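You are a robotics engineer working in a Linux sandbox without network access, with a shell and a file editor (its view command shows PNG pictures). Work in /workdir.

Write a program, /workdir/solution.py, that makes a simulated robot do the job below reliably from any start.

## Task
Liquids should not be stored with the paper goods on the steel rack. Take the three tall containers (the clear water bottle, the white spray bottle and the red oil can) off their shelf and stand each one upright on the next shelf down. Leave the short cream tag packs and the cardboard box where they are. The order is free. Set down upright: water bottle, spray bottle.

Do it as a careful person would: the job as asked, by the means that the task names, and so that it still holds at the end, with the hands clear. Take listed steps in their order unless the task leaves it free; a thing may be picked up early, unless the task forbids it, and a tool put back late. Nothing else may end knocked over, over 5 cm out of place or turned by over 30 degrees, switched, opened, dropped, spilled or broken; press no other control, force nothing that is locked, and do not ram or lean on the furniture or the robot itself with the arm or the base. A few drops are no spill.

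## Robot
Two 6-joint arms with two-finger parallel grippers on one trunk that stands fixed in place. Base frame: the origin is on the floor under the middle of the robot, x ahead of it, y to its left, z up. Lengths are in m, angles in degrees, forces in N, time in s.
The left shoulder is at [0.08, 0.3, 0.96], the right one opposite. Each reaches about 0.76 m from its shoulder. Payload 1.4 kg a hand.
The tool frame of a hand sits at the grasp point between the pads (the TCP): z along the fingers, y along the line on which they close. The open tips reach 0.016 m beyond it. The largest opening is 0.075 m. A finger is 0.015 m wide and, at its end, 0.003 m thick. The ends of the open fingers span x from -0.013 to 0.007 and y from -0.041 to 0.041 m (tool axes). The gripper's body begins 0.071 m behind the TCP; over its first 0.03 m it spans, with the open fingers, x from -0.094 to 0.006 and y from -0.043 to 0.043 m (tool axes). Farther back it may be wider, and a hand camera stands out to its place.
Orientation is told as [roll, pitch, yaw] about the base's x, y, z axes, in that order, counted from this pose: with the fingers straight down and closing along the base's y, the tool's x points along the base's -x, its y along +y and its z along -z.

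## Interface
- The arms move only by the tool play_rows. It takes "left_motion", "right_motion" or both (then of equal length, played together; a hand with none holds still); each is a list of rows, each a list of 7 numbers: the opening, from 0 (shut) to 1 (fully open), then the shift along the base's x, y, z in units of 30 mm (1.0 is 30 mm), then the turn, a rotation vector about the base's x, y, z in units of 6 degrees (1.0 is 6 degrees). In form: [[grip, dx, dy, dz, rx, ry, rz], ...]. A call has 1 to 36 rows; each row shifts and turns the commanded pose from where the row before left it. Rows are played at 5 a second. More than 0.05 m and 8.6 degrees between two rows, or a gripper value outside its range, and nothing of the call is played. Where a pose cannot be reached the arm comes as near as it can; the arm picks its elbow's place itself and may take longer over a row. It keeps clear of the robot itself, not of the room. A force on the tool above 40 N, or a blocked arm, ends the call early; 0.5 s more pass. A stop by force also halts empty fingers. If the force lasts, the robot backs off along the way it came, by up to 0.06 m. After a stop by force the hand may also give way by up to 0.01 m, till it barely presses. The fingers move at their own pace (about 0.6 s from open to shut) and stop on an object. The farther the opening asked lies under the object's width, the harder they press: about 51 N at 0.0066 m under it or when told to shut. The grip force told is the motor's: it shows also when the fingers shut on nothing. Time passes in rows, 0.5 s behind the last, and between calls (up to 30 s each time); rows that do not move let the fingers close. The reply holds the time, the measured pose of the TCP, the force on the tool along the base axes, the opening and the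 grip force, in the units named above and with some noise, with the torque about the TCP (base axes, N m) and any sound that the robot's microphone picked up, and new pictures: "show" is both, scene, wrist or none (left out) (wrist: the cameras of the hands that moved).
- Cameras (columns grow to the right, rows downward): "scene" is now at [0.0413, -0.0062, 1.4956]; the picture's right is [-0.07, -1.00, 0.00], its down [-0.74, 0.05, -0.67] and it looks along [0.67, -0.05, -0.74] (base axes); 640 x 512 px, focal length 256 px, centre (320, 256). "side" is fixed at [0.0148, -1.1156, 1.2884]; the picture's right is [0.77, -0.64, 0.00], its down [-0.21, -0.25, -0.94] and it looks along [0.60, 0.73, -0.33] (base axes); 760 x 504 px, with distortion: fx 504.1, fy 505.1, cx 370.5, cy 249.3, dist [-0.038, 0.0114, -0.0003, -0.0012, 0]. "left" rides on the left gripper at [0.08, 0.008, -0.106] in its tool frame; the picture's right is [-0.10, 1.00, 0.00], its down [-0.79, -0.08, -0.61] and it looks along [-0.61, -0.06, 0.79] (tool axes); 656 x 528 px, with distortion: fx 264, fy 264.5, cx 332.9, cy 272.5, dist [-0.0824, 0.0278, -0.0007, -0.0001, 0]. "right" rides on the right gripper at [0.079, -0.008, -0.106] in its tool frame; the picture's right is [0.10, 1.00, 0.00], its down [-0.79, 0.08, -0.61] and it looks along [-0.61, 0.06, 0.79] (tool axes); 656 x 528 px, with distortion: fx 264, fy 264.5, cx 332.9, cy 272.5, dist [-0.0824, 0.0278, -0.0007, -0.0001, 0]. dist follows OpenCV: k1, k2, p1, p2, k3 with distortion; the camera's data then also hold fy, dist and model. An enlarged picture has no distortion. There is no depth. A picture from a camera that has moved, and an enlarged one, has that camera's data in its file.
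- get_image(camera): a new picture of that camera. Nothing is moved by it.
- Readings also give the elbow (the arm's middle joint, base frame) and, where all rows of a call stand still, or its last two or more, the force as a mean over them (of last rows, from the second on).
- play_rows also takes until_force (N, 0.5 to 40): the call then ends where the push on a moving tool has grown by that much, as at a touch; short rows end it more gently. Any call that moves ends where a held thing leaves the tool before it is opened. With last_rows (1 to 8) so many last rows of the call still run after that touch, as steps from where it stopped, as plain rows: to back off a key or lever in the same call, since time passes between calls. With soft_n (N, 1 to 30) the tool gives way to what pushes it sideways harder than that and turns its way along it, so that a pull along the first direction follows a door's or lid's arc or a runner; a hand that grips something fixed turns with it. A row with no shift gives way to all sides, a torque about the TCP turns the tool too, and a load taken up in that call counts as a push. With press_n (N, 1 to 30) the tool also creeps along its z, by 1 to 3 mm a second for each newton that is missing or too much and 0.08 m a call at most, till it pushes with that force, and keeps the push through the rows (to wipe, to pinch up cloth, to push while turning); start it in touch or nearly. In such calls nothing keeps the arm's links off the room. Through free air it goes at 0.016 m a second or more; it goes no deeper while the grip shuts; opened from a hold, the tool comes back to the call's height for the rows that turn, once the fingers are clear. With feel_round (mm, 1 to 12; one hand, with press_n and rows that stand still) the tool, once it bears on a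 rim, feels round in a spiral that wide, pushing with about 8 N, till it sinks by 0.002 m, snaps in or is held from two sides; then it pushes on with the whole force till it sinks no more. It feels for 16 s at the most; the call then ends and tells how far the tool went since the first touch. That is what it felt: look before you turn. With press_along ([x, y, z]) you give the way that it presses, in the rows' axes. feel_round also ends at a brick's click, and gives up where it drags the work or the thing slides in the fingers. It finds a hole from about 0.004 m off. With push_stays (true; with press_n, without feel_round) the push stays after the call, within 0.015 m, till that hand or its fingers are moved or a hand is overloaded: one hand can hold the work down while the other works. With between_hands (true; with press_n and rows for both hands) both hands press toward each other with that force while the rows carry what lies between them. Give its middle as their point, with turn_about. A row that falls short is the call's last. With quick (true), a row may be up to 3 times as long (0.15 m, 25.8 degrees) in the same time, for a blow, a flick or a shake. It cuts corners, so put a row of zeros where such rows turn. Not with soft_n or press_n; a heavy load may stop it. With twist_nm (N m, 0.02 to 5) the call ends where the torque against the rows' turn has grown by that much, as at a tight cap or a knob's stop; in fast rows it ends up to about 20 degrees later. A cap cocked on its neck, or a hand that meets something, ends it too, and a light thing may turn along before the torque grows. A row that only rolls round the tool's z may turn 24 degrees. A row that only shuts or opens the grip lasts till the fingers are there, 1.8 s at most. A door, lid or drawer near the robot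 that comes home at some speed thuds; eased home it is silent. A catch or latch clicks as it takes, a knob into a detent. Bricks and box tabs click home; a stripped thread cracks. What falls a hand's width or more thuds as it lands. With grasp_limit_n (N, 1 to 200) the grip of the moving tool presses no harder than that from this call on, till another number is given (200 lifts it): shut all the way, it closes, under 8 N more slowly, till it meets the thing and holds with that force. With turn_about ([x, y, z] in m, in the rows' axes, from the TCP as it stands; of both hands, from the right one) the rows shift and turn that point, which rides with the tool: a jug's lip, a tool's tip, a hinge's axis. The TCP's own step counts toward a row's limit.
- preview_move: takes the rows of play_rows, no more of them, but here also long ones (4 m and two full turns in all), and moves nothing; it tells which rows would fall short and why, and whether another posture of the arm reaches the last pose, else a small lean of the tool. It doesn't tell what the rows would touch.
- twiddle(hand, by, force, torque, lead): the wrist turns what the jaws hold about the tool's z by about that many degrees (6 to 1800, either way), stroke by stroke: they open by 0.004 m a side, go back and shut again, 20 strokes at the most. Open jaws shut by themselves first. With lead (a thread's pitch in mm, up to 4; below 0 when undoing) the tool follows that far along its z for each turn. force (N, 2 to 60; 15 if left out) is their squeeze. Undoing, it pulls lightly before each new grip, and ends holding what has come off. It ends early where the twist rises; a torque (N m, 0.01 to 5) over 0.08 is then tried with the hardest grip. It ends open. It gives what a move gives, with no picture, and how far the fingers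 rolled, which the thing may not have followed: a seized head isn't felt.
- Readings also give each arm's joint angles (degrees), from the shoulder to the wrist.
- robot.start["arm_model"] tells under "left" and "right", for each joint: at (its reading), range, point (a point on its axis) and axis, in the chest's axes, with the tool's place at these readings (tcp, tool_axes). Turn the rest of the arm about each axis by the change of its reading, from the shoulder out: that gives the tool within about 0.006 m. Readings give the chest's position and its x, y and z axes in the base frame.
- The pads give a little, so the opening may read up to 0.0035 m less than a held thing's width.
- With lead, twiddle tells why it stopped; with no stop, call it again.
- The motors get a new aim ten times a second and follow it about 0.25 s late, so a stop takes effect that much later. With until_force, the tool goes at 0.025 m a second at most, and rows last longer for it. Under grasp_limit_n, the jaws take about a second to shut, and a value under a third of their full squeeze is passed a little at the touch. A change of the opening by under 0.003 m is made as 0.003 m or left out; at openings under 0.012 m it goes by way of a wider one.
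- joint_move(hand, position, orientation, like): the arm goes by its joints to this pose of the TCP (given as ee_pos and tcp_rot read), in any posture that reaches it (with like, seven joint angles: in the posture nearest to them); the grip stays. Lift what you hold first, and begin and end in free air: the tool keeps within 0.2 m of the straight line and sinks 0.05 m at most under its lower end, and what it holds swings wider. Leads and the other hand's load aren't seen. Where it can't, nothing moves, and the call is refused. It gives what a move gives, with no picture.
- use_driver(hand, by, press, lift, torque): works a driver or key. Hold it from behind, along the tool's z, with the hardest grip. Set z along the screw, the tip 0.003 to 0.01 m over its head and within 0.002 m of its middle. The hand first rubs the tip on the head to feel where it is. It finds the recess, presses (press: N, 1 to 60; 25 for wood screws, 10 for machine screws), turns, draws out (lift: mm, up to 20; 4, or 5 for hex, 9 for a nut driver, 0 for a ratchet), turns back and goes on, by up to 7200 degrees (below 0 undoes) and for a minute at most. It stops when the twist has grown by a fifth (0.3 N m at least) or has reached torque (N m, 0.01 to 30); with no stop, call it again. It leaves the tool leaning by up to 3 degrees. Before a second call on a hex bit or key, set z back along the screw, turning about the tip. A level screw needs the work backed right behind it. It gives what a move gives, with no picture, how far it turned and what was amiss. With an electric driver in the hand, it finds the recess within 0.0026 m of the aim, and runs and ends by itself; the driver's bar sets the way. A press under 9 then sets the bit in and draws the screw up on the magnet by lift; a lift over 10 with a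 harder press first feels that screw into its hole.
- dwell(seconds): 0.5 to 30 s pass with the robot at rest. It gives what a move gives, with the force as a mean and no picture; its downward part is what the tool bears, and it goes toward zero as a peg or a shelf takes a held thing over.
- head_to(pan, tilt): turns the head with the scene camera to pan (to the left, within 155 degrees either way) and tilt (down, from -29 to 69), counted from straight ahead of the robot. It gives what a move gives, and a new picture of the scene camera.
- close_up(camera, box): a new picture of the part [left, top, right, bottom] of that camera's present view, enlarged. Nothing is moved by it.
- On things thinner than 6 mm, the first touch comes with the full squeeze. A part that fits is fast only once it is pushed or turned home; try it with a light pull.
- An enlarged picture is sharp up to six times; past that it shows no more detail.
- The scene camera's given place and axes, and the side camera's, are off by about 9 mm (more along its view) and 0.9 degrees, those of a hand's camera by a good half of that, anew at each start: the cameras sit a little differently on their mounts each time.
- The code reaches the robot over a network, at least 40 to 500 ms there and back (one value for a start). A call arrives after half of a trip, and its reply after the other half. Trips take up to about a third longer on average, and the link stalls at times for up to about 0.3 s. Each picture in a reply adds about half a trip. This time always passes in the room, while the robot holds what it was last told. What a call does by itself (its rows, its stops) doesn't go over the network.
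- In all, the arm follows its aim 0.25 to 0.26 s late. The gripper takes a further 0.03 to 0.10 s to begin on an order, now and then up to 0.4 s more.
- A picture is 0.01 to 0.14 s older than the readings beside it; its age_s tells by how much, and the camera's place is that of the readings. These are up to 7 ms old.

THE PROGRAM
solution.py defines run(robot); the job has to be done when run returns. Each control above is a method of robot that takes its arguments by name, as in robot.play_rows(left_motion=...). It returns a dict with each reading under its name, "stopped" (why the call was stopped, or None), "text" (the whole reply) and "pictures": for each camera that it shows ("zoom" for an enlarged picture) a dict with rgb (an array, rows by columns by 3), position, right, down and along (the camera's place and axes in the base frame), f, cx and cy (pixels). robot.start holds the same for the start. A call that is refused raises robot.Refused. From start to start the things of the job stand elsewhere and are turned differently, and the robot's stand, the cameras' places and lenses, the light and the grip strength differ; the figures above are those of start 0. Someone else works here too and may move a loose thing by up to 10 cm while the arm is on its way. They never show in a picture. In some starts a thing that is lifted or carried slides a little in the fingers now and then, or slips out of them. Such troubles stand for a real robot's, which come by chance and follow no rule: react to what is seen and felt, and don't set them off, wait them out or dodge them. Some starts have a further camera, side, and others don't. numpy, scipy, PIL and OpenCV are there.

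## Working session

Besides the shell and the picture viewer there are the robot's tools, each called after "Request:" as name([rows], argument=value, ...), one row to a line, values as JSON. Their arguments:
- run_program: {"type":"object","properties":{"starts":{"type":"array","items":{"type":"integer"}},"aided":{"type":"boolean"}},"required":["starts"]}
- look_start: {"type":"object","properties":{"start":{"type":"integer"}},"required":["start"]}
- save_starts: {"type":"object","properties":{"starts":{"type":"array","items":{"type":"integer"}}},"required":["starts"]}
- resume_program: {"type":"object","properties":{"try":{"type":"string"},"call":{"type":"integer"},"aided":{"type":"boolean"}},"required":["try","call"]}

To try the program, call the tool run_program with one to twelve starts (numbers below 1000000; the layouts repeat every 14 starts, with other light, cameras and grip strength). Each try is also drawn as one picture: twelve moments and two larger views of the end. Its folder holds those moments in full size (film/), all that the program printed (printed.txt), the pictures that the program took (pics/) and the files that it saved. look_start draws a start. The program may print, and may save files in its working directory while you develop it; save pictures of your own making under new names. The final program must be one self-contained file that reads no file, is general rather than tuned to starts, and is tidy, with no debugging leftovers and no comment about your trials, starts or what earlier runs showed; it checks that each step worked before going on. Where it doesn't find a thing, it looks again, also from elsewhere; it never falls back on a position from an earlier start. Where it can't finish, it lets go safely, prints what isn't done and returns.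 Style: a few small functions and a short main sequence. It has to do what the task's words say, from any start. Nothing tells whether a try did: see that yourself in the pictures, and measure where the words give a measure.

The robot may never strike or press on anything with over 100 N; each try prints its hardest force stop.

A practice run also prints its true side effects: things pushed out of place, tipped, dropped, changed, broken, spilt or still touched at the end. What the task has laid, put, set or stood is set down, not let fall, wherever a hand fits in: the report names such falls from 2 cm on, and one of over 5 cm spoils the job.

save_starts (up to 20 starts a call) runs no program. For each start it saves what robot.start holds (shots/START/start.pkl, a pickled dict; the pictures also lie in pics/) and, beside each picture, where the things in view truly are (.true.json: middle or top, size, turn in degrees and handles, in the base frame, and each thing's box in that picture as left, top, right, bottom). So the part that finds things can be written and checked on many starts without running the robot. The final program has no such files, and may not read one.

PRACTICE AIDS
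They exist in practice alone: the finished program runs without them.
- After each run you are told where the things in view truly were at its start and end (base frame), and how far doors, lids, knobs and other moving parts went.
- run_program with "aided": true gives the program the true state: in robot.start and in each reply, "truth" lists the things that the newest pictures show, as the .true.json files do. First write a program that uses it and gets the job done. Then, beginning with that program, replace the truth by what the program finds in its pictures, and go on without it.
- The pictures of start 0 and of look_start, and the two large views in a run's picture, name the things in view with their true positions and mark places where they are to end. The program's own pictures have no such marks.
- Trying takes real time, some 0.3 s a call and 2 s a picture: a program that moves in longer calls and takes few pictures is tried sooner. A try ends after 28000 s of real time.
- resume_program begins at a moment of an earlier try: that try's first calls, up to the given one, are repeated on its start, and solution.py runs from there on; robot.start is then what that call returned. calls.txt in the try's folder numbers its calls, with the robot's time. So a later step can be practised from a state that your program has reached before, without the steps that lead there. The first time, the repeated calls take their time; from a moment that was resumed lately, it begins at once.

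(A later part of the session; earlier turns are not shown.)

```bash
cd /workdir; ls; wc -l src/*; cat src/a_geom.py
```

```text
kin0.py
lib.py
mont.py
o1.txt
o2.txt
ov.py
pics
rect.py
rect2.py
runs
shots
solution.py
src
start0
t1.py
t2.py
v
  201 src/a_geom.py
   53 src/aided.py
  197 src/b_plan.py
   46 src/base0.py
   45 src/d_hand.py
   25 src/e1.py
   18 src/e2.py
   14 src/truth.py
  599 total
"""Move the water bottle, the spray bottle and the oil can one shelf down, upright.

The head camera finds the rack and the containers by fitting their shapes to colour edges. A planner picks
the hand, the grasp and a clear way; the hand camera guides the fingers and watches what they hold.

Lengths are in metres and angles in degrees; the shapes are written in millimetres. A hand pose is
(x, y, z, yaw, pitch, roll): with all angles zero the fingers point ahead and the camera hangs below them.
"""
from dataclasses import dataclass, replace
from itertools import product

import cv2
import numpy as np
from scipy import ndimage
from scipy.optimize import least_squares
from scipy.spatial import ConvexHull
from scipy.spatial.transform import Rotation

UPPER, LOWER, ROOF = 0.948, 0.524, 1.372        # tops of the rack's shelves
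BEAM, RACK_WIDTH, RACK_DEPTH = 0.045, 1.13, 0.44
FULL_OPEN = 0.075
SIDE = {"left": 1, "right": -1}
UP = np.array([0.0, 0.0, 1.0])
LEVEL = np.array([[0.0, 0, 1], [0, 1, 0], [-1, 0, 0]])


# ---------------------------------------------------------------- geometry

def turn(axes, angles):
    return Rotation.from_euler(axes, angles, degrees=True).as_matrix()


def heading(yaw):
    return np.array([np.cos(np.radians(yaw)), np.sin(np.radians(yaw)), 0.0])


def tool_axes(pose):
    return turn("ZYX", pose[..., 3:]) @ LEVEL


def tool_pose(position, axes):
    return np.r_[position, Rotation.from_matrix(axes @ LEVEL.T).as_euler("ZYX", degrees=True)]


def shifted(pose, shift):
    return pose + np.r_[shift, 0, 0, 0]


def backed(pose, distance):
    """The pose drawn back along the fingers."""
    return shifted(pose, -distance * tool_axes(pose)[:, 2])


def span(step):
    """The size of a step between hand poses; a degree counts as 4 mm."""
    return np.maximum(np.linalg.norm(step[..., :3], axis=-1), 0.004 * np.linalg.norm(step[..., 3:], axis=-1))


def resample(corners, gap):
    legs = [np.linspace(a, b, int(span(b - a) / gap) + 2)[1:] for a, b in zip(corners, corners[1:])]
    return np.vstack([corners[0], *legs])


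# ---------------------------------------------------------------- shapes: lists of (colour, corners of a convex piece)

def lathe(colour, *rings, squareness=2.0):
    """Slabs between rings (z, radius) or (z, half length, half width)."""
    angle = np.linspace(0, 2 * np.pi, 32, endpoint=False)
    unit = np.c_[np.cos(angle), np.sin(angle)]
    unit /= np.linalg.norm(unit, squareness, axis=1, keepdims=True)
    loops = [np.c_[unit * (ring[1], ring[-1]), np.full(32, ring[0])] / 1000 for ring in rings]
    return [(colour, np.vstack(pair)) for pair in zip(loops, loops[1:])]


def strip(colour, *knots):
    """A bent bar in the x-z plane through knots (x, z, half thickness, half width)."""
    knots = np.array(knots, float)
    along = np.gradient(knots[:, :2], axis=0)
    across = along[:, ::-1] * (-1, 1) / np.linalg.norm(along, axis=1, keepdims=True)
    section = ((1, 0.45), (0.45, 1), (-0.45, 1), (-1, 0.45), (-1, -0.45), (-0.45, -1), (0.45, -1), (1, -0.45))
    loops = [np.array([(x + a * t * n[0], b * w, z + a * t * n[1]) for a, b in section]) / 1000
             for (x, z, t, w), n in zip(knots, across)]
    return [(colour, np.vstack(pair)) for pair in zip(loops, loops[1:])]


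def slab(colour, half_width, *outline):
    """A convex outline in the x-z plane with a thickness."""
    return [(colour, np.array([(x, y, z) for x, z in outline for y in (-half_width, half_width)]) / 1000)]


def skin(pieces, gap):
    """Points about `gap` apart on the faces of the pieces."""
    points = []
    for _, corners in pieces:
        for face in corners[ConvexHull(corners).simplices]:
            n = int(2 * np.ptp(face, axis=0).max() / gap) + 1
            i, j = np.triu_indices(n + 1)
            points.append(np.c_[i, j - i, n - j] @ face / n)
    points = np.vstack(points)
    points = points[np.argsort(-np.linalg.norm(points - points.mean(0), axis=1))]
    return points[np.unique(np.round(points / gap), axis=0, return_index=True)[1]]


def gripper(opening):
    """Fingers and palm in the tool's axes."""
    blade = [(x, y, 16) for x in (7, -6) for y in (0, 3)] + [(x, y, -62) for x in (7, -74) for y in (2.5, 25)]
    root = [(x, y, z) for x, z in ((-52, -37), (-94, -54), (-94, -71), (7, -71), (7, -62)) for y in (2.5, 20)]
    fingers = [("black", (np.array(part) / 1000 + (0, opening / 2, 0)) * (1, side, 1))
               for side in (1, -1) for part in (blade, root)]
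    return fingers + slab("black", 45, (7, -62), (-94, -62), (-94, -94), (7, -94))


class Field:
    """The distance to the nearest of some points and boxes, kept on a grid."""

    def __init__(self, low, high, cell, points, boxes=()):
        self.low, self.cell = np.array(low), cell
        self.size = ((high - self.low) / cell).astype(int) + 1
        free = np.ones(self.size, bool)
        for corners in boxes:
            free[tuple(slice(a, b + 1) for a, b in self.cells(np.array(corners)).T)] = False
        free[tuple(self.cells(points).T)] = False
        self.distance = (cell * ndimage.distance_transform_edt(free)).astype(np.float32)

    def cells(self, points):
        return np.clip(((points - self.low) / self.cell + 0.5).astype(int), 0, self.size - 1)

    def __call__(self, points):
        cells = self.cells(points)
        return self.distance[cells[..., 0], cells[..., 1], cells[..., 2]]


@dataclass(frozen=True)
class Grip:
    """A way to hold a container at which the tall fingers and the palm miss its other parts."""
    point: tuple        # (x, z) of the grasp point on the container
    widths: tuple       # least and greatest opening that means it is held there
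    facing: float       # heading of the fingers against the container's x axis ...
    leeway: float       # ... and how far it may differ
    pitches: tuple
    cost: float = 0.0


class Kind:
    def __init__(self, name, pieces, grips):
        self.name, self.pieces, self.grips = name, pieces, grips
        self.points, dense = skin(pieces, 0.025), skin(pieces, 0.004)
        self.field = Field(dense.min(0) - 0.11, dense.max(0) + 0.11, 0.005, dense)


WATER = Kind("water bottle",
             lathe("clear", (0, 26), (6, 32), (57, 32)) + lathe("green", (57, 32), (61, 32))
             + lathe("white", (61, 32), (107, 32)) + lathe("green", (107, 32), (109, 32))
             + lathe("clear", (109, 32), (136, 32), (190, 13), (197, 13)) + lathe("yellow", (197, 16), (216, 16)),
             [Grip((0, 0.118), (0.055, 0.069), 0, 180, (18, 12, 7))])
SPRAY = Kind("spray bottle",
             lathe("white", (0, 47, 24), (7, 52, 29), (100, 52, 29), (115, 48, 27), squareness=2.8)
             + lathe("white", (115, 48, 27), (150, 30, 19), (178, 14.5), (186, 13.5), (208, 13.5), squareness=2.2)
             + lathe("yellow", (208, 16.5), (229, 16.5)) + lathe("yellow", (229, 11), (241, 11))
             + slab("white", 12, (-46, 250), (-46, 270), (22, 270), (31, 260), (36, 241), (-14, 241))
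             + slab("white", 12, (16, 241), (36, 241), (39, 232), (34, 226))
             + slab("yellow", 8, (-59, 251), (-59, 267), (-46, 267), (-46, 251))
             + strip("yellow", (-37, 247, 4.5, 6.5), (-44, 220, 4, 6.5), (-42, 200, 3, 6.5)),
             [Grip((-0.008, 0.135), (0.035, 0.062), 0, 25, (3, 0)), Grip((0.005, 0.135), (0.035, 0.062), 180, 25, (7, 3)),
              Grip((0, 0.160), (0.022, 0.062), 180, 95, (0,), 0.3)])
OIL = Kind("oil can",
           lathe("red", (0, 39), (66, 39), (71, 37.5), (96, 17)) + lathe("brass", (96, 19), (109, 19), (112, 8), (128, 8))
           + strip("brass", (0, 128, 4.5, 4.5), (-10, 148, 4.3, 4.3), (-25, 165, 4, 4), (-50, 178, 3.5, 3.5),
                   (-80, 183, 3, 3), (-118, 182, 2.2, 2.2))
           + strip("steel", (9, 125, 1, 6), (30, 129, 1, 7), (45, 126, 1, 7), (61, 117, 1, 7))
           + strip("red", (20, 104, 1.3, 8), (52, 100, 1.3, 8), (62, 93, 1.3, 8), (64, 85, 1.3, 8), (64, 35, 1.3, 8),
                   (60, 25, 1.3, 8), (39, 13, 1.3, 8)),
           [Grip((0.003, 0.105), (0.031, 0.046), 180, 12, (28, 24, 20)),
            Grip((-0.022, 0.160), (0.003, 0.014), 0, 12, (28, 24, 20), 0.3)])
KINDS = (WATER, SPRAY, OIL)


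@dataclass(frozen=True, eq=False)
class Thing:
    """A container at a place: `foot` is the middle of its base, `axes` its turn."""
    kind: Kind
    foot: np.ndarray
    axes: np.ndarray

    def at(self, points):
        return points @ self.axes.T + self.foot

    def moved(self, shift, axes):
        return Thing(self.kind, axes @ self.foot + shift, axes @ self.axes)

    def seen_from(self, position, axes):
        return self.moved(-position @ axes, axes.T)

    @property
    def lean(self):
        return np.degrees(np.arccos(np.clip(self.axes[2, 2], -1, 1)))

    @property
    def yaw(self):
        return np.degrees(np.arctan2(self.axes[1, 0], self.axes[0, 0]))
```

```bash
cd /workdir; cat src/b_plan.py src/d_hand.py src/truth.py src/aided.py
```

```text
# ---------------------------------------------------------------- the arm and the room it has

def posture(side, poses):
    """For hand poses: the degrees left to the nearest joint limit, and balls (centres, radii) round the arm."""
    axes = tool_axes(poses)
    root = np.array([0.06, 0.3 * SIDE[side], 0.96])
    wrist = poses[:, :3] - axes @ (0.044, 0, 0.1663)
    offset = wrist - root
    swing = np.arctan2(offset[:, 1], offset[:, 0])
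    out = np.c_[np.cos(swing), np.sin(swing), 0 * swing]
    ahead, sink = np.sum(axes[:, :, 2] * out, 1), -axes[:, 2, 2]
    dip = np.arctan2(sink, ahead)
    link = out * np.cos(dip)[:, None] - UP * np.sin(dip)[:, None]
    top = out * np.sin(dip)[:, None] + UP * np.cos(dip)[:, None]
    shoulder, hinge = root + 0.02 * out, wrist - 0.074 * link
    far, high = np.sum((hinge - shoulder) * out, 1), (hinge - shoulder)[:, 2]
    reach = np.hypot(far, high)
    lift = np.arctan2(far, high) - np.arccos(np.clip((0.264**2 + reach**2 - 0.2522**2) / (0.528 * reach), -1, 1))
    elbow = shoulder + 0.264 * (out * np.sin(lift)[:, None] + UP * np.cos(lift)[:, None])
    forearm = np.arctan2(far - 0.264 * np.sin(lift), high - 0.264 * np.cos(lift)) % (2 * np.pi) + 0.240
    spare = np.min([103 - np.abs(np.degrees(lift) - 15), 175 - np.degrees(forearm - lift), (0.513 - reach) * 500,
                    88 - np.abs(np.degrees(dip - forearm) + 90),
                    88 - np.degrees(np.arccos(np.clip(np.hypot(ahead, sink), 0, 1))),
                    118 - np.degrees(np.arccos(np.clip(-np.sum(axes[:, :, 0] * top, 1), -1, 1)))], axis=0)
    balls = [(elbow + share * (hinge - elbow) + 0.02 * (1 - share) * UP, 0.055 - 0.015 * share)
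             for share in np.linspace(0, 1, 6)]
    balls += [(wrist - 0.037 * link, 0.036), (wrist, 0.032)]
    balls += [(wrist + rise * top + ahead * link, 0.03) for rise in (0.04, 0.062) for ahead in (0.012, -0.02)]
    balls += [(poses[:, :3] + axes @ centre, radius) for *centre, radius in (
        (-0.044, 0, -0.11, 0.032), (-0.044, 0, -0.14, 0.03), (0.0, 0, -0.12, 0.009), (0.025, 0, -0.12, 0.009),
        (0.05, 0, -0.12, 0.009), (0.086, 0.008 * SIDE[side], -0.115, 0.019))]
    return spare, np.stack([centre for centre, _ in balls], 1), np.array([radius for _, radius in balls])


HAND_POINTS = skin(gripper(FULL_OPEN), 0.025)


def rest_pose(side):
    return np.array([0.30, 0.32 * SIDE[side], 1.03, 0, 45, 0])


def surroundings(front, middle, clutter):
    """The distance field of the rack, the robot's stand and the things that stay."""
    right, left = middle - RACK_WIDTH / 2, middle + RACK_WIDTH / 2
    boxes = [((front, right, top - BEAM), (front + RACK_DEPTH, left, top)) for top in (LOWER, UPPER, ROOF)]
    boxes += [((front - 0.005, y, 0), (front + 0.04, y + 0.045, 2)) for y in (right - 0.035, left - 0.01)]
    boxes += [((-0.1, -0.45, 0.79), (0.18, 0.45, 0.865)), ((-0.1, -0.1, 0), (0.1, 0.1, 0.8))]
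    return Field((0.0, -0.62, 0.44), (0.92, 0.62, 1.43), 0.007, clutter, boxes)


@dataclass(frozen=True)
class Room:
    """What one arm has to keep clear of, the other arm at rest included."""
    side: str
    fixed: Field
    things: tuple

    def gap(self, points):
        other_arm = np.abs(points - (0.13, -0.32 * SIDE[self.side], 1.13)) - (0.2, 0.07, 0.22)
        return np.min([self.fixed(points), other_arm.max(-1)]
                      + [thing.kind.field((points - thing.foot) @ thing.axes) for thing in self.things], axis=0)

    def clearance(self, poses, load=None):
        """For each pose, the least gap of arm, hand and load (points in the tool's axes); joint limits count too."""
        spare, centres, radii = posture(self.side, poses)
        riders = HAND_POINTS if load is None else np.vstack([HAND_POINTS, load])
        points = np.concatenate([centres, riders @ tool_axes(poses).transpose(0, 2, 1) + poses[:, None, :3]], 1)
        gaps = self.gap(points) - np.r_[radii, np.zeros(len(riders))]
        return np.minimum(gaps.min(1), 0.008 + 0.003 * spare)

    def without(self, kind):
        return replace(self, things=tuple(thing for thing in self.things if thing.kind is not kind))


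def crowding(clearance, wanted=0.04):
    return np.maximum(0, 1 - clearance / wanted) ** 2


def route(room, start, goal, guesses, load=None, tries=400):
    """A short, roomy way from start to goal, improved from the best of some guessed lists of corners.

    Returns its cost, its least clearance and its corners.
    """
    def cost(corners):
        poses = resample(np.array([start, *corners, goal]), 0.02)
        clearance = room.clearance(poses, load)[1:]
        tilt = 0 if load is None else np.sum(((poses[:, 4] - start[4]) / 40) ** 2) / 10
        return span(np.diff(poses, axis=0)) @ (1 + 30 * crowding(clearance)) + 3 * crowding(clearance.min(), 0.025) + tilt

    costs = [cost(corners) for corners in guesses]
    least, best = min(costs), np.array(guesses[int(np.argmin(costs))], float)
    chance = np.random.default_rng(0)
    for _ in range(tries):
        step = chance.normal(size=6) * (0.025, 0.04, 0.025, 10, 4, 0) * (chance.random(6) < 0.5) * chance.choice((0.4, 1.5))
        first = chance.integers(len(best))
        trial = best.copy()
        trial[first:first + chance.integers(1, 3)] += step
        if (price := cost(trial)) < least:
            least, best = price, trial
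    corners = np.array([start, *best, goal])
    return least, room.clearance(resample(corners, 0.008), load).min(), corners


# ---------------------------------------------------------------- plans

STAND_OFF, LIFT, HOVER, LEAST_GAP = 0.11, 0.025, 0.04, 0.008


@dataclass(frozen=True)
class Plan:
    cost: float
    side: str
    thing: Thing
    grip: Grip
    grasp: np.ndarray
    carry: np.ndarray = None


def cheapest(options, count):
    return sorted(options, key=lambda option: option.cost)[:count]


def grasps(room, thing):
    """The grasps that this arm can come in to and lift from."""
    others = room.without(thing.kind)
    for grip in thing.kind.grips:
        for offset, pitch in product(np.linspace(-grip.leeway, grip.leeway, int(grip.leeway / 3) + 1), grip.pitches):
            yaw = (thing.yaw + grip.facing + offset + 180) % 360 - 180
            if abs(yaw) > 75:
                continue
            grasp = np.r_[thing.at(np.array([grip.point[0], 0, grip.point[1]])), yaw, pitch, 0]
            clearance = others.clearance(resample([backed(grasp, STAND_OFF), grasp, shifted(grasp, UP * LIFT)], 0.02))
            if clearance.min() > LEAST_GAP:
                askew = 0 if grip.leeway == 180 else (offset / grip.leeway) ** 2
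                cost = 6 * crowding(clearance.min()) + 0.3 * askew + 0.01 * abs(pitch - grip.pitches[0]) + grip.cost
                yield Plan(cost + 0.2 * (yaw / 60) ** 2, room.side, thing, grip, grasp)


def spots(room, front, plan, load):
    """Hand poses above free places on the lower shelf, with their costs, the best first."""
    height = plan.grasp[2] - plan.thing.foot[2] + LOWER
    poses = np.array([(front + x, y, height, yaw, *plan.grasp[4:]) for x, y, yaw in
                      product((0.10, 0.13, 0.16), np.arange(-0.36, 0.37, 0.03), range(-60, 61, 15))])
    above = shifted(poses, UP * HOVER)
    away = poses - np.c_[STAND_OFF * tool_axes(poses)[:, :, 2], np.zeros((len(poses), 3))]
    clearance = np.min([room.clearance(poses), room.clearance(away), room.clearance(above, load) + 0.01], axis=0)
    costs = 6 * crowding(clearance) + (poses[:, 0] - front - 0.13) ** 2 * 100
    for thing in room.things:
        if thing.foot[2] < UPPER - BEAM:
            costs += 6 * crowding(np.linalg.norm(poses[:, :2] - thing.foot[:2], axis=1), 0.22)
    return [(costs[i], above[i]) for i in np.argsort(costs) if clearance[i] > LEAST_GAP]


def with_carry(room, front, plan, tries):
    """The plan with a way to the lower shelf, or None."""
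    load = plan.thing.seen_from(plan.grasp[:3], tool_axes(plan.grasp)).at(plan.thing.kind.points)
    start, sign = shifted(plan.grasp, UP * LIFT), SIDE[room.side]

    def way(spot_cost, goal, tries):
        guesses = [[shifted(start, 0.02 * UP - 0.06 * heading(start[3])), (front - 0.1, -sign * y, start[2] + 0.03, -sign * yaw, *start[4:]),
                    (front - 0.1, -sign * y, goal[2] + 0.04, -sign * yaw, goal[4] + tilt, goal[5]),
                    shifted(goal, 0.02 * UP - 0.06 * heading(goal[3]))]
                   for y, yaw, tilt in product((-0.06, 0.04, 0.14), (40, 65), (0, 10))]
        cost, gap, corners = route(room, start, goal, guesses, load, tries)
        return gap, replace(plan, cost=plan.cost + spot_cost + cost, carry=corners)

    free = spots(room, front, plan, load)
    if not free:
        return None
    spot = min(free[:36:3], key=lambda spot: way(*spot, 0)[1].cost)
    gap, plan = way(*spot, tries)
    return plan if gap > LEAST_GAP else None


def best_plan(fixed, front, things, wanted):
    """The easiest move among the wanted things, or None."""
    rooms = {side: Room(side, fixed, tuple(things)) for side in SIDE}
    options = [plan for thing in wanted for room in rooms.values() for plan in cheapest(grasps(room, thing), 1)]
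    plans = []
    for option in cheapest(options, 6):
        if plan := with_carry(rooms[option.side].without(option.thing.kind), front, option, 400):
            plans.append(plan)
        if len(plans) == 2:
            break
    return cheapest(plans, 1)[0] if plans else None


def free_way(room, start, goal):
    """Corners of a way for the empty hand, or None."""
    sign = SIDE[room.side]
    guesses = [np.linspace(start, goal, 5)[1:4]]
    guesses += [[(x, y * sign, start[2], yaw * sign, max(start[4], 20), 0), (x, y * sign, (start[2] + goal[2]) / 2, yaw * sign, 45, 0),
                 (x, y * sign, goal[2], yaw * sign, max(goal[4], 20), 0)] for x, y, yaw in product((0.36, 0.42), (0.2, 0.05), (-20, -50))]
    _, gap, corners = route(room, start, goal, guesses, tries=300)
    return corners if gap > 0.5 * min(LEAST_GAP, room.clearance(corners[[0, -1]]).min()) else None


# ---------------------------------------------------------------- the hands

class Interrupted(Exception):
    """A move ended early: something was hit, or what was held has left the fingers."""


class Hand:
    def __init__(self, robot, side):
        self.robot, self.side, self.opening = robot, side, FULL_OPEN
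        self.read(robot.start)

    def read(self, reply):
        self.axes = turn("xyz", reply[f"{self.side}_tcp_rot"]) @ np.diag([-1.0, 1, -1])
        self.pose = tool_pose(reply[f"{self.side}_ee_pos"], self.axes)
        if self.pose[4] > 80:       # pointing down, yaw and roll are one turn
            self.pose[[3, 5]] = (self.pose[3] - self.pose[5] + 180) % 360 - 180, 0
        self.width, self.force = reply[f"{self.side}_width"], np.array(reply[f"{self.side}_wrist_force"])
        return reply

    def play(self, steps, **options):
        rows = [[self.opening / FULL_OPEN, *map(float, step)] for step in steps]
        return self.read(self.robot.play_rows(**{f"{self.side}_motion": rows}, **options))

    def move(self, *corners, pace=0.03, **options):
        """From where the hand is read to be, through the corners, easing in and out; `pace` is metres a row."""
        path = resample(np.array([self.pose, *corners]), 0.003)
        marks = np.r_[0, np.cumsum(span(np.diff(path, axis=0)))]
        ends = np.linspace(0, marks[-1], int(marks[-1] / (26 * pace)) + 2)
        for begin, end in zip(ends, ends[1:]):
            time = np.linspace(0, 1, int(1.25 * (end - begin) / pace) + 3)
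            speed = np.minimum(1, 5 * np.minimum(time, 1 - time))
            progress = np.r_[0, np.cumsum(speed[1:] + speed[:-1])]
            poses = np.array([np.interp(begin + (end - begin) * progress / progress[-1], marks, column) for column in path.T]).T
            turns = Rotation.from_matrix(tool_axes(poses))
            reply = self.play(np.c_[np.diff(poses[:, :3], axis=0) / 0.03,
                                    (turns[1:] * turns[:-1].inv()).as_rotvec(degrees=True) / 6], **options)
            if reply["stopped"]:
                return reply["stopped"]
        return None

    def set_opening(self, opening, **options):
        self.opening = opening
        return self.play(np.zeros((4, 6)), **options)


def from_truth(truth):
    things=[];clutter=[]
    T={t['name']:t for t in truth}
    mid=T['fourth rack shelf']['top'][1]
    for k,off in ((WATER,0),(SPRAY,.004),(OIL,.025)):
        t=T[k.name]
        things.append(Thing(k,np.r_[t['centre'][:2],UPPER]+off*heading(t['yaw']),turn('z',t['yaw'])))
    bx=[(t['centre'],t['size'],t['yaw']) for t in truth if 'tag' in t['name']]
    bx+=[((.677,mid-.382,1.008),(.33,.25,.12),-90),((.59,mid-.3,.563),(.284,.036,.078),-90),((.77,mid-.3,.55),(.35,.22,.06),-90)]
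    for c,s,y in bx:
        g=np.stack(np.meshgrid(*[np.linspace(-a/2,a/2,int(a/.005)+2) for a in s]),-1).reshape(-1,3)
        clutter.append(g@turn('z',y).T+c)
    return .495,mid,things,np.vstack(clutter)
import pickle
np.set_printoptions(linewidth=250,precision=3,suppress=True)
LOG=[]
def note(h,tag,target=None,pic=True):
    e='' if target is None else 'err %s'%np.round((h.pose-target)*[1e3,1e3,1e3,1,1,1],1)
    s=''
    if pic:
        r=h.robot.get_image(camera=h.side); LOG.append(dict(tag=tag,side=h.side,pose=h.pose.copy(),width=h.width,pic=r['pictures'][h.side],truth=r['truth'],name=h.name))
        t=[t for t in r['truth'] if t['name']==h.name]
        if t: s='true c-tcp %s tilt %s yaw %s'%(np.round((np.array(t[0]['centre'])-h.pose[:3])*1000),t[0]['tilt'],t[0]['yaw'])
    print('  ',tag,h.pose,e,'w %.4f'%h.width,'F',h.force,s)
def run(robot):
    hands={s:Hand(robot,s) for s in SIDE}
    for h in hands.values(): h.move(rest_pose(h.side))
    done=[]
    for k in range(3):
        r=robot.head_to(pan=0,tilt=46); LOG.append(dict(tag='head',pic=r['pictures']['scene'],truth=r['truth']))
        names={t['name'] for t in r['truth']}
        front,mid,things,cl=from_truth(r['truth']+[t for t in robot.start['truth'] if t['name'] not in names])
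        things=[t for t in things if t.kind not in [d.kind for d in done]]
        F=surroundings(front,mid,cl)
        p=best_plan(F,front,things+done,things)
        if p is None: print('no plan'); break
        h=hands[p.side]; room=Room(p.side,F,tuple(things+done)); h.name=p.thing.kind.name
        print(h.name,p.side,p.grip,p.grasp,'cost %.1f'%p.cost)
        st=h.move(*free_way(room,h.pose,backed(p.grasp,STAND_OFF))[1:],pace=.035)
        note(h,'standoff',backed(p.grasp,STAND_OFF))
        t=[t for t in LOG[-1]['truth'] if t['name']==h.name][0]
        t0=[t0 for t0 in r['truth']+robot.start['truth'] if t0['name']==h.name][0]
        d=np.array(t['centre'])-t0['centre']
        if np.abs(d).max()>.003: print('MOVED',d,t['yaw']-t0['yaw'])
        g=shifted(p.grasp,d)
        h.move(backed(g,STAND_OFF))
        st=h.move(backed(g,.05),pace=.015); note(h,'near %s'%st,backed(g,.05))
        st=h.move(g,pace=.012); note(h,'at %s'%st,g)
        h.set_opening(0); note(h,'shut',g)
        st=h.move(shifted(g,UP*LIFT),pace=.01); h.read(robot.dwell(seconds=.6)); note(h,'lift %s'%st,shifted(g,UP*LIFT))
        for i,c in enumerate((p.carry[1:3],p.carry[3:4],p.carry[4:])):
            st=h.move(*c,pace=.025); note(h,'carry %s'%st,c[-1])
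        h.read(robot.dwell(seconds=.6)); note(h,'hover',pic=False)
        end=shifted(p.carry[-1],-UP*HOVER)
        h.move(shifted(end,UP*.02),pace=.008); note(h,'low',end)
        for i in range(8):
            h.play([[0,0,-.005/.03,0,0,0]]); note(h,'step',end,pic=False)
            if h.pose[2]<end[2]-.02: break
        note(h,'down',end)
        h.set_opening(FULL_OPEN); note(h,'open',end)
        st=h.move(backed(h.pose,STAND_OFF),pace=.015); note(h,'back %s'%st)
        held=p.thing.seen_from(p.grasp[:3],tool_axes(p.grasp)); done.append(held.moved(end[:3],tool_axes(end)))
        room=Room(p.side,F,room.without(p.thing.kind).things+(done[-1],))
        st=h.move(*free_way(room,h.pose,rest_pose(p.side))[1:],pace=.035); note(h,'rest %s'%st,pic=False)
    r=robot.get_image(camera='scene'); LOG.append(dict(tag='head',pic=r['pictures']['scene'],truth=r['truth']))
    pickle.dump(LOG,open('log.pkl','wb'))
```

```bash
cd /workdir; cat runs/005_start4/printed.txt; cat runs/005_start4/calls.txt | tail -50
```

```text
water bottle left Grip(point=(0, 0.118), widths=(0.055, 0.069), facing=0, leeway=180, pitches=(18, 12, 7), cost=0.0) [ 0.572  0.178  1.066 -3.    18.     0.   ] cost 0.8
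   standoff [ 0.464  0.187  1.097 -2.9   17.9    0.   ] err [-3.2  3.4 -2.5  0.1 -0.1  0. ] w 0.0750 F [-3.6  2.5 -1.9] true c-tcp [108.  -9. -43.] tilt 0 yaw 129.0
   near None [ 0.523  0.178  1.083 -3.074 18.099  0.163] err [-1.7 -2.2  1.2 -0.1  0.1  0.2] w 0.0750 F [-5.   0.  -1.6] true c-tcp [ 49.  -0. -29.] tilt 0 yaw 129.0
   at None [ 0.571  0.177  1.065 -3.179 18.1    0.131] err [-1.1 -1.  -0.9 -0.2  0.1  0.1] w 0.0750 F [-4.4  1.  -1.4] true c-tcp [  1.   1. -11.] tilt 0 yaw 129.0
   shut [ 0.571  0.178  1.066 -2.774 17.999  0.162] err [-0.9  0.  -0.3  0.2 -0.   0.2] w 0.0585 F [-3.4  1.   0.6] true c-tcp [  1.  -2. -11.] tilt 1 yaw 129.0
   lift None [ 0.567  0.179  1.068 -2.702 21.677  1.034] err [ -4.7   0.7 -23.1   0.3   3.7   1. ] w 0.0585 F [-5.6  1.1 -5.3] true c-tcp [  1.  -2. -12.] tilt 4 yaw 129.0
   carry None [  0.412   0.085   1.068 -44.938  21.046  -3.97 ] err [  4.7   5.  -12.1  -0.5   3.4  -4. ] w 0.0580 F [ 3.8 -0.9 -2.5] true c-tcp [  2.  -1. -16.] tilt 5 yaw 92.0
   carry None [  0.411   0.021   0.78  -59.737  15.971  -0.974] err [-9.2  3.7  9.5 -0.3 -1.5 -1. ] w 0.0580 F [-1.6  1.2  0.9] true c-tcp [  5.  -1. -19.] tilt 2 yaw 77.0
   carry None [ 0.621  0.055  0.679 -0.843 17.931  6.69 ] err [-4.4 -4.8 -3.1 -0.8 -0.1  6.7] w 0.0578 F [-6.   2.7  0.2] true c-tcp [  0.   1. -17.] tilt 8 yaw 133.0
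   hover [ 0.621  0.055  0.679 -0.843 17.931  6.69 ]  w 0.0578 F [-4.5  2.2 -0.2] 
   low [ 0.624  0.06   0.661  0.923 17.984  0.78 ] err [-0.6  0.1 19.2  0.9 -0.   0.8] w 0.0578 F [-4.7  2.9  1.4] true c-tcp [  1.  -1. -16.] tilt 2 yaw 137.0
   step [ 0.623  0.061  0.654  0.974 18.47   1.07 ] err [-2.5  1.4 11.6  1.   0.5  1.1] w 0.0578 F [-3.8  1.9  0.8] 
   step [ 0.623  0.062  0.649  1.074 18.47   1.07 ] err [-2.3  1.6  6.7  1.1  0.5  1.1] w 0.0578 F [-4.4  2.   0.1] 
   step [ 0.625  0.061  0.648  1.03  18.082  0.817] err [-0.2  0.6  5.8  1.   0.1  0.8] w 0.0578 F [-4.5  1.9  0.9] 
   step [ 0.627  0.059  0.647  0.852 17.297  0.343] err [ 2.  -0.7  5.5  0.9 -0.7  0.3] w 0.0578 F [-4.3  1.4  2.1] 
   step [ 0.629  0.058  0.647  0.787 16.6   -0.089] err [ 3.9 -1.6  5.3  0.8 -1.4 -0.1] w 0.0578 F [-3.9  1.9  2.6] 
   step [ 0.632  0.057  0.647  0.932 15.993 -0.487] err [ 6.9 -2.9  5.1  0.9 -2.  -0.5] w 0.0578 F [-7.6  3.1  5.5] 
   step [ 0.635  0.056  0.647  1.094 15.28  -0.793] err [ 9.9 -3.9  4.7  1.1 -2.7 -0.8] w 0.0578 F [-6.5  3.   6.2] 
   step [ 0.637  0.056  0.647  1.267 14.564 -1.041] err [11.7 -4.4  4.8  1.3 -3.4 -1. ] w 0.0578 F [-5.8  2.5  6.2] 
   down [ 0.637  0.056  0.647  1.267 14.564 -1.041] err [11.7 -4.4  4.8  1.3 -3.4 -1. ] w 0.0578 F [-5.8  2.5  6.2] true c-tcp [  2.  -1. -15.] tilt 3 yaw 138.0
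   open [ 0.641  0.053  0.654  1.164 12.728 -2.12 ] err [16.5 -6.8 11.8  1.2 -5.3 -2.1] w 0.0748 F [-2.5  1.9  3.7] true c-tcp [  4.   3. -24.] tilt 0 yaw 138.0
   back None [ 0.534  0.055  0.67   1.277 13.162 -1.931]  w 0.0748 F [ 4.3 -1.  -6.3] true c-tcp [109.  -0. -40.] tilt 0 yaw 134.0
   rest None [ 0.301  0.318  1.035 -0.234 44.19  -1.07 ]  w 0.0748 F [-0.9 -2.8 -5. ] 
spray bottle right Grip(point=(0, 0.16), widths=(0.022, 0.062), facing=180, leeway=95, pitches=(0,), cost=0.3) [ 0.635  0.022  1.108 -3.129  0.     0.   ] cost 2.1
   standoff [ 0.523  0.027  1.105 -3.3   -0.086 -0.391] err [-2.4 -0.7 -3.1 -0.2 -0.1 -0.4] w 0.0750 F [-4.5 -4.1 -1.9] true c-tcp [112.  -9. -22.] tilt 0 yaw 88.0
   near None [ 0.585  0.024  1.111 -2.901 -0.472  0.164] err [-0.6 -1.2  3.1  0.2 -0.5  0.2] w 0.0750 F [-4.1 -4.2 -1.6] true c-tcp [ 50.  -6. -28.] tilt 0 yaw 88.0
   at None [ 0.635  0.024  1.108 -3.4    0.084 -0.182] err [ 0.1  1.5 -0.2 -0.3  0.1 -0.2] w 0.0750 F [-2.8 -2.5 -0.9] true c-tcp [ -0.  -6. -25.] tilt 0 yaw 88.0
   shut [ 0.636  0.022  1.108 -3.801  0.365 -0.165] err [ 1.  -0.1  0.4 -0.7  0.4 -0.2] w 0.0596 F [-3.4 -2.2 -0.4] true c-tcp [ -0.  -1. -25.] tilt 0 yaw 88.0
   lift None [ 0.636  0.023  1.11  -3.031  2.558 -1.367] err [  1.    0.9 -22.7   0.1   2.6  -1.4] w 0.0589 F [-5.4 -4.6 -4.3] true c-tcp [ -0.  -1. -27.] tilt 0 yaw 89.0
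   carry stopped in row 7 (right hand): the held thing left the tool; the commanded pose is now the measured one [ 0.567  0.025  1.17   4.695  0.911 -0.617] err [164.1 -94.6  34.9 -40.6   1.1  -0.6] w 0.0300 F [ 0.3 -0.6 -0.6] true c-tcp [ 32.  -3. -85.] tilt 7 yaw 85.0
   carry stopped in row 8 (right hand): the held thing left the tool; the commanded pose is now the measured one [ 0.523  0.062  1.065 16.648  3.787 -1.571] err [ 127.8 -110.8  287.4  -34.7   -6.8   -1.6] w 0.0000 F [ 1.4 -0.3  1.2] true c-tcp [160. -39.  11.] tilt 31 yaw 78.0
   carry stopped in row 16 (right hand): the force on the tool passed its limit at 48 N (the readings are from after the stop); the commanded pose is now the measured one [  0.552  -0.      0.981 -14.214 -14.634  23.902] err [-103.2  119.8  256.8   15.8  -14.6   23.9] w 0.0000 F [-2.2  1.1  1.7] true c-tcp [209.   4.  11.] tilt 83 yaw 76.0
   hover [  0.552   0.001   0.98  -13.957 -14.287  23.274]  w 0.0000 F [-2.2  1.1  0.9] 
   low [  0.551  -0.008   0.98  -20.504 -13.589  24.023] err [-103.9  111.7  295.9    9.5  -13.6   24. ] w 0.0000 F [ 0.7  2.3 -1.8] true c-tcp [210.  12.  12.] tilt 83 yaw 76.0
   step [  0.551  -0.007   0.98  -20.115 -13.743  24.637] err [-103.5  113.1  296.4    9.9  -13.7   24.6] w 0.0000 F [-1.7 -0.3  0. ] 
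   step [  0.552  -0.007   0.98  -20.115 -13.743  24.637] err [-103.4  113.2  296.4    9.9  -13.7   24.6] w 0.0000 F [-1.8  1.2  0.4] 
   step [  0.552  -0.007   0.98  -20.115 -13.743  24.637] err [-103.3  113.3  296.4    9.9  -13.7   24.6] w 0.0000 F [-1.4  1.   0.4] 
   step [  0.552  -0.007   0.981 -20.115 -13.743  24.637] err [-103.2  113.3  296.5    9.9  -13.7   24.6] w 0.0000 F [-2.3  0.2 -0.6] 
   step [  0.552  -0.007   0.981 -20.115 -13.743  24.637] err [-103.2  113.4  296.5    9.9  -13.7   24.6] w 0.0000 F [-1.5  1.8  0.3] 
   step [  0.552  -0.007   0.981 -20.021 -13.785  24.614] err [-103.1  113.4  296.5   10.   -13.8   24.6] w 0.0000 F [-1.8  1.4 -0.2] 
   step [  0.552  -0.007   0.981 -20.021 -13.785  24.614] err [-103.   113.4  296.5   10.   -13.8   24.6] w 0.0000 F [-2.   0.9  0.2] 
   step [  0.552  -0.007   0.98  -19.921 -13.785  24.614] err [-103.   113.4  296.4   10.1  -13.8   24.6] w 0.0000 F [-1.8  0.7  0.7] 
   down [  0.552  -0.007   0.98  -19.921 -13.785  24.614] err [-103.   113.4  296.4   10.1  -13.8   24.6] w 0.0000 F [-1.8  0.7  0.7] true c-tcp [209.  11.  12.] tilt 83 yaw 76.0
   open [  0.552   0.009   0.997 -16.914 -16.1    26.498] err [-103.4  129.   312.8   13.1  -16.1   26.5] w 0.0746 F [-0.5  4.6  2.1] true c-tcp [209.  -5.  -5.] tilt 83 yaw 76.0
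   back None [  0.552   0.009   0.997 -16.914 -16.1    26.498]  w 0.0746 F [-0.8  3.5  2.8] true c-tcp [209.  -5.  -5.] tilt 83 yaw 76.0
Traceback (most recent call last):
  File "solution.py", line 508, in run
    st=h.move(*free_way(room,h.pose,rest_pose(p.side))[1:],pace=.035); note(h,'rest %s'%st,pic=False)
               ~~~~~~~~~~~~~~~~~~~~~~~~~~~~~~~~~~~~~~~^^^^
TypeError: 'NoneType' object is not subscriptable
24 40.2 s get_image
25 41.3 s play_rows
26 42.3 s play_rows
27 43.2 s play_rows
28 44.2 s play_rows
29 45.1 s play_rows
30 46.1 s play_rows
31 47.1 s play_rows
32 48.1 s play_rows
33 48.3 s get_image
34 50.2 s play_rows
35 50.4 s get_image
36 53.5 s play_rows
37 53.8 s get_image
38 59.1 s play_rows
39 60.4 s head_to
40 68.4 s play_rows
41 68.7 s get_image
42 70.0 s play_rows
43 72.1 s play_rows
44 72.4 s get_image
45 74.7 s play_rows
46 75.0 s get_image
47 77.0 s play_rows
48 77.3 s get_image
49 79.2 s play_rows
50 80.6 s dwell
51 80.9 s get_image
52 83.4 s play_rows
53 83.7 s get_image
54 86.0 s play_rows
55 86.3 s get_image
56 90.3 s play_rows
57 90.5 s get_image
58 92.0 s dwell
59 95.6 s play_rows
60 95.8 s get_image
61 96.9 s play_rows
62 97.9 s play_rows
63 98.8 s play_rows
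64 99.8 s play_rows
65 100.8 s play_rows
66 101.7 s play_rows
67 102.7 s play_rows
68 103.7 s play_rows
69 103.9 s get_image
70 106.2 s play_rows
71 106.5 s get_image
72 107.5 s play_rows
73 107.8 s get_image
```

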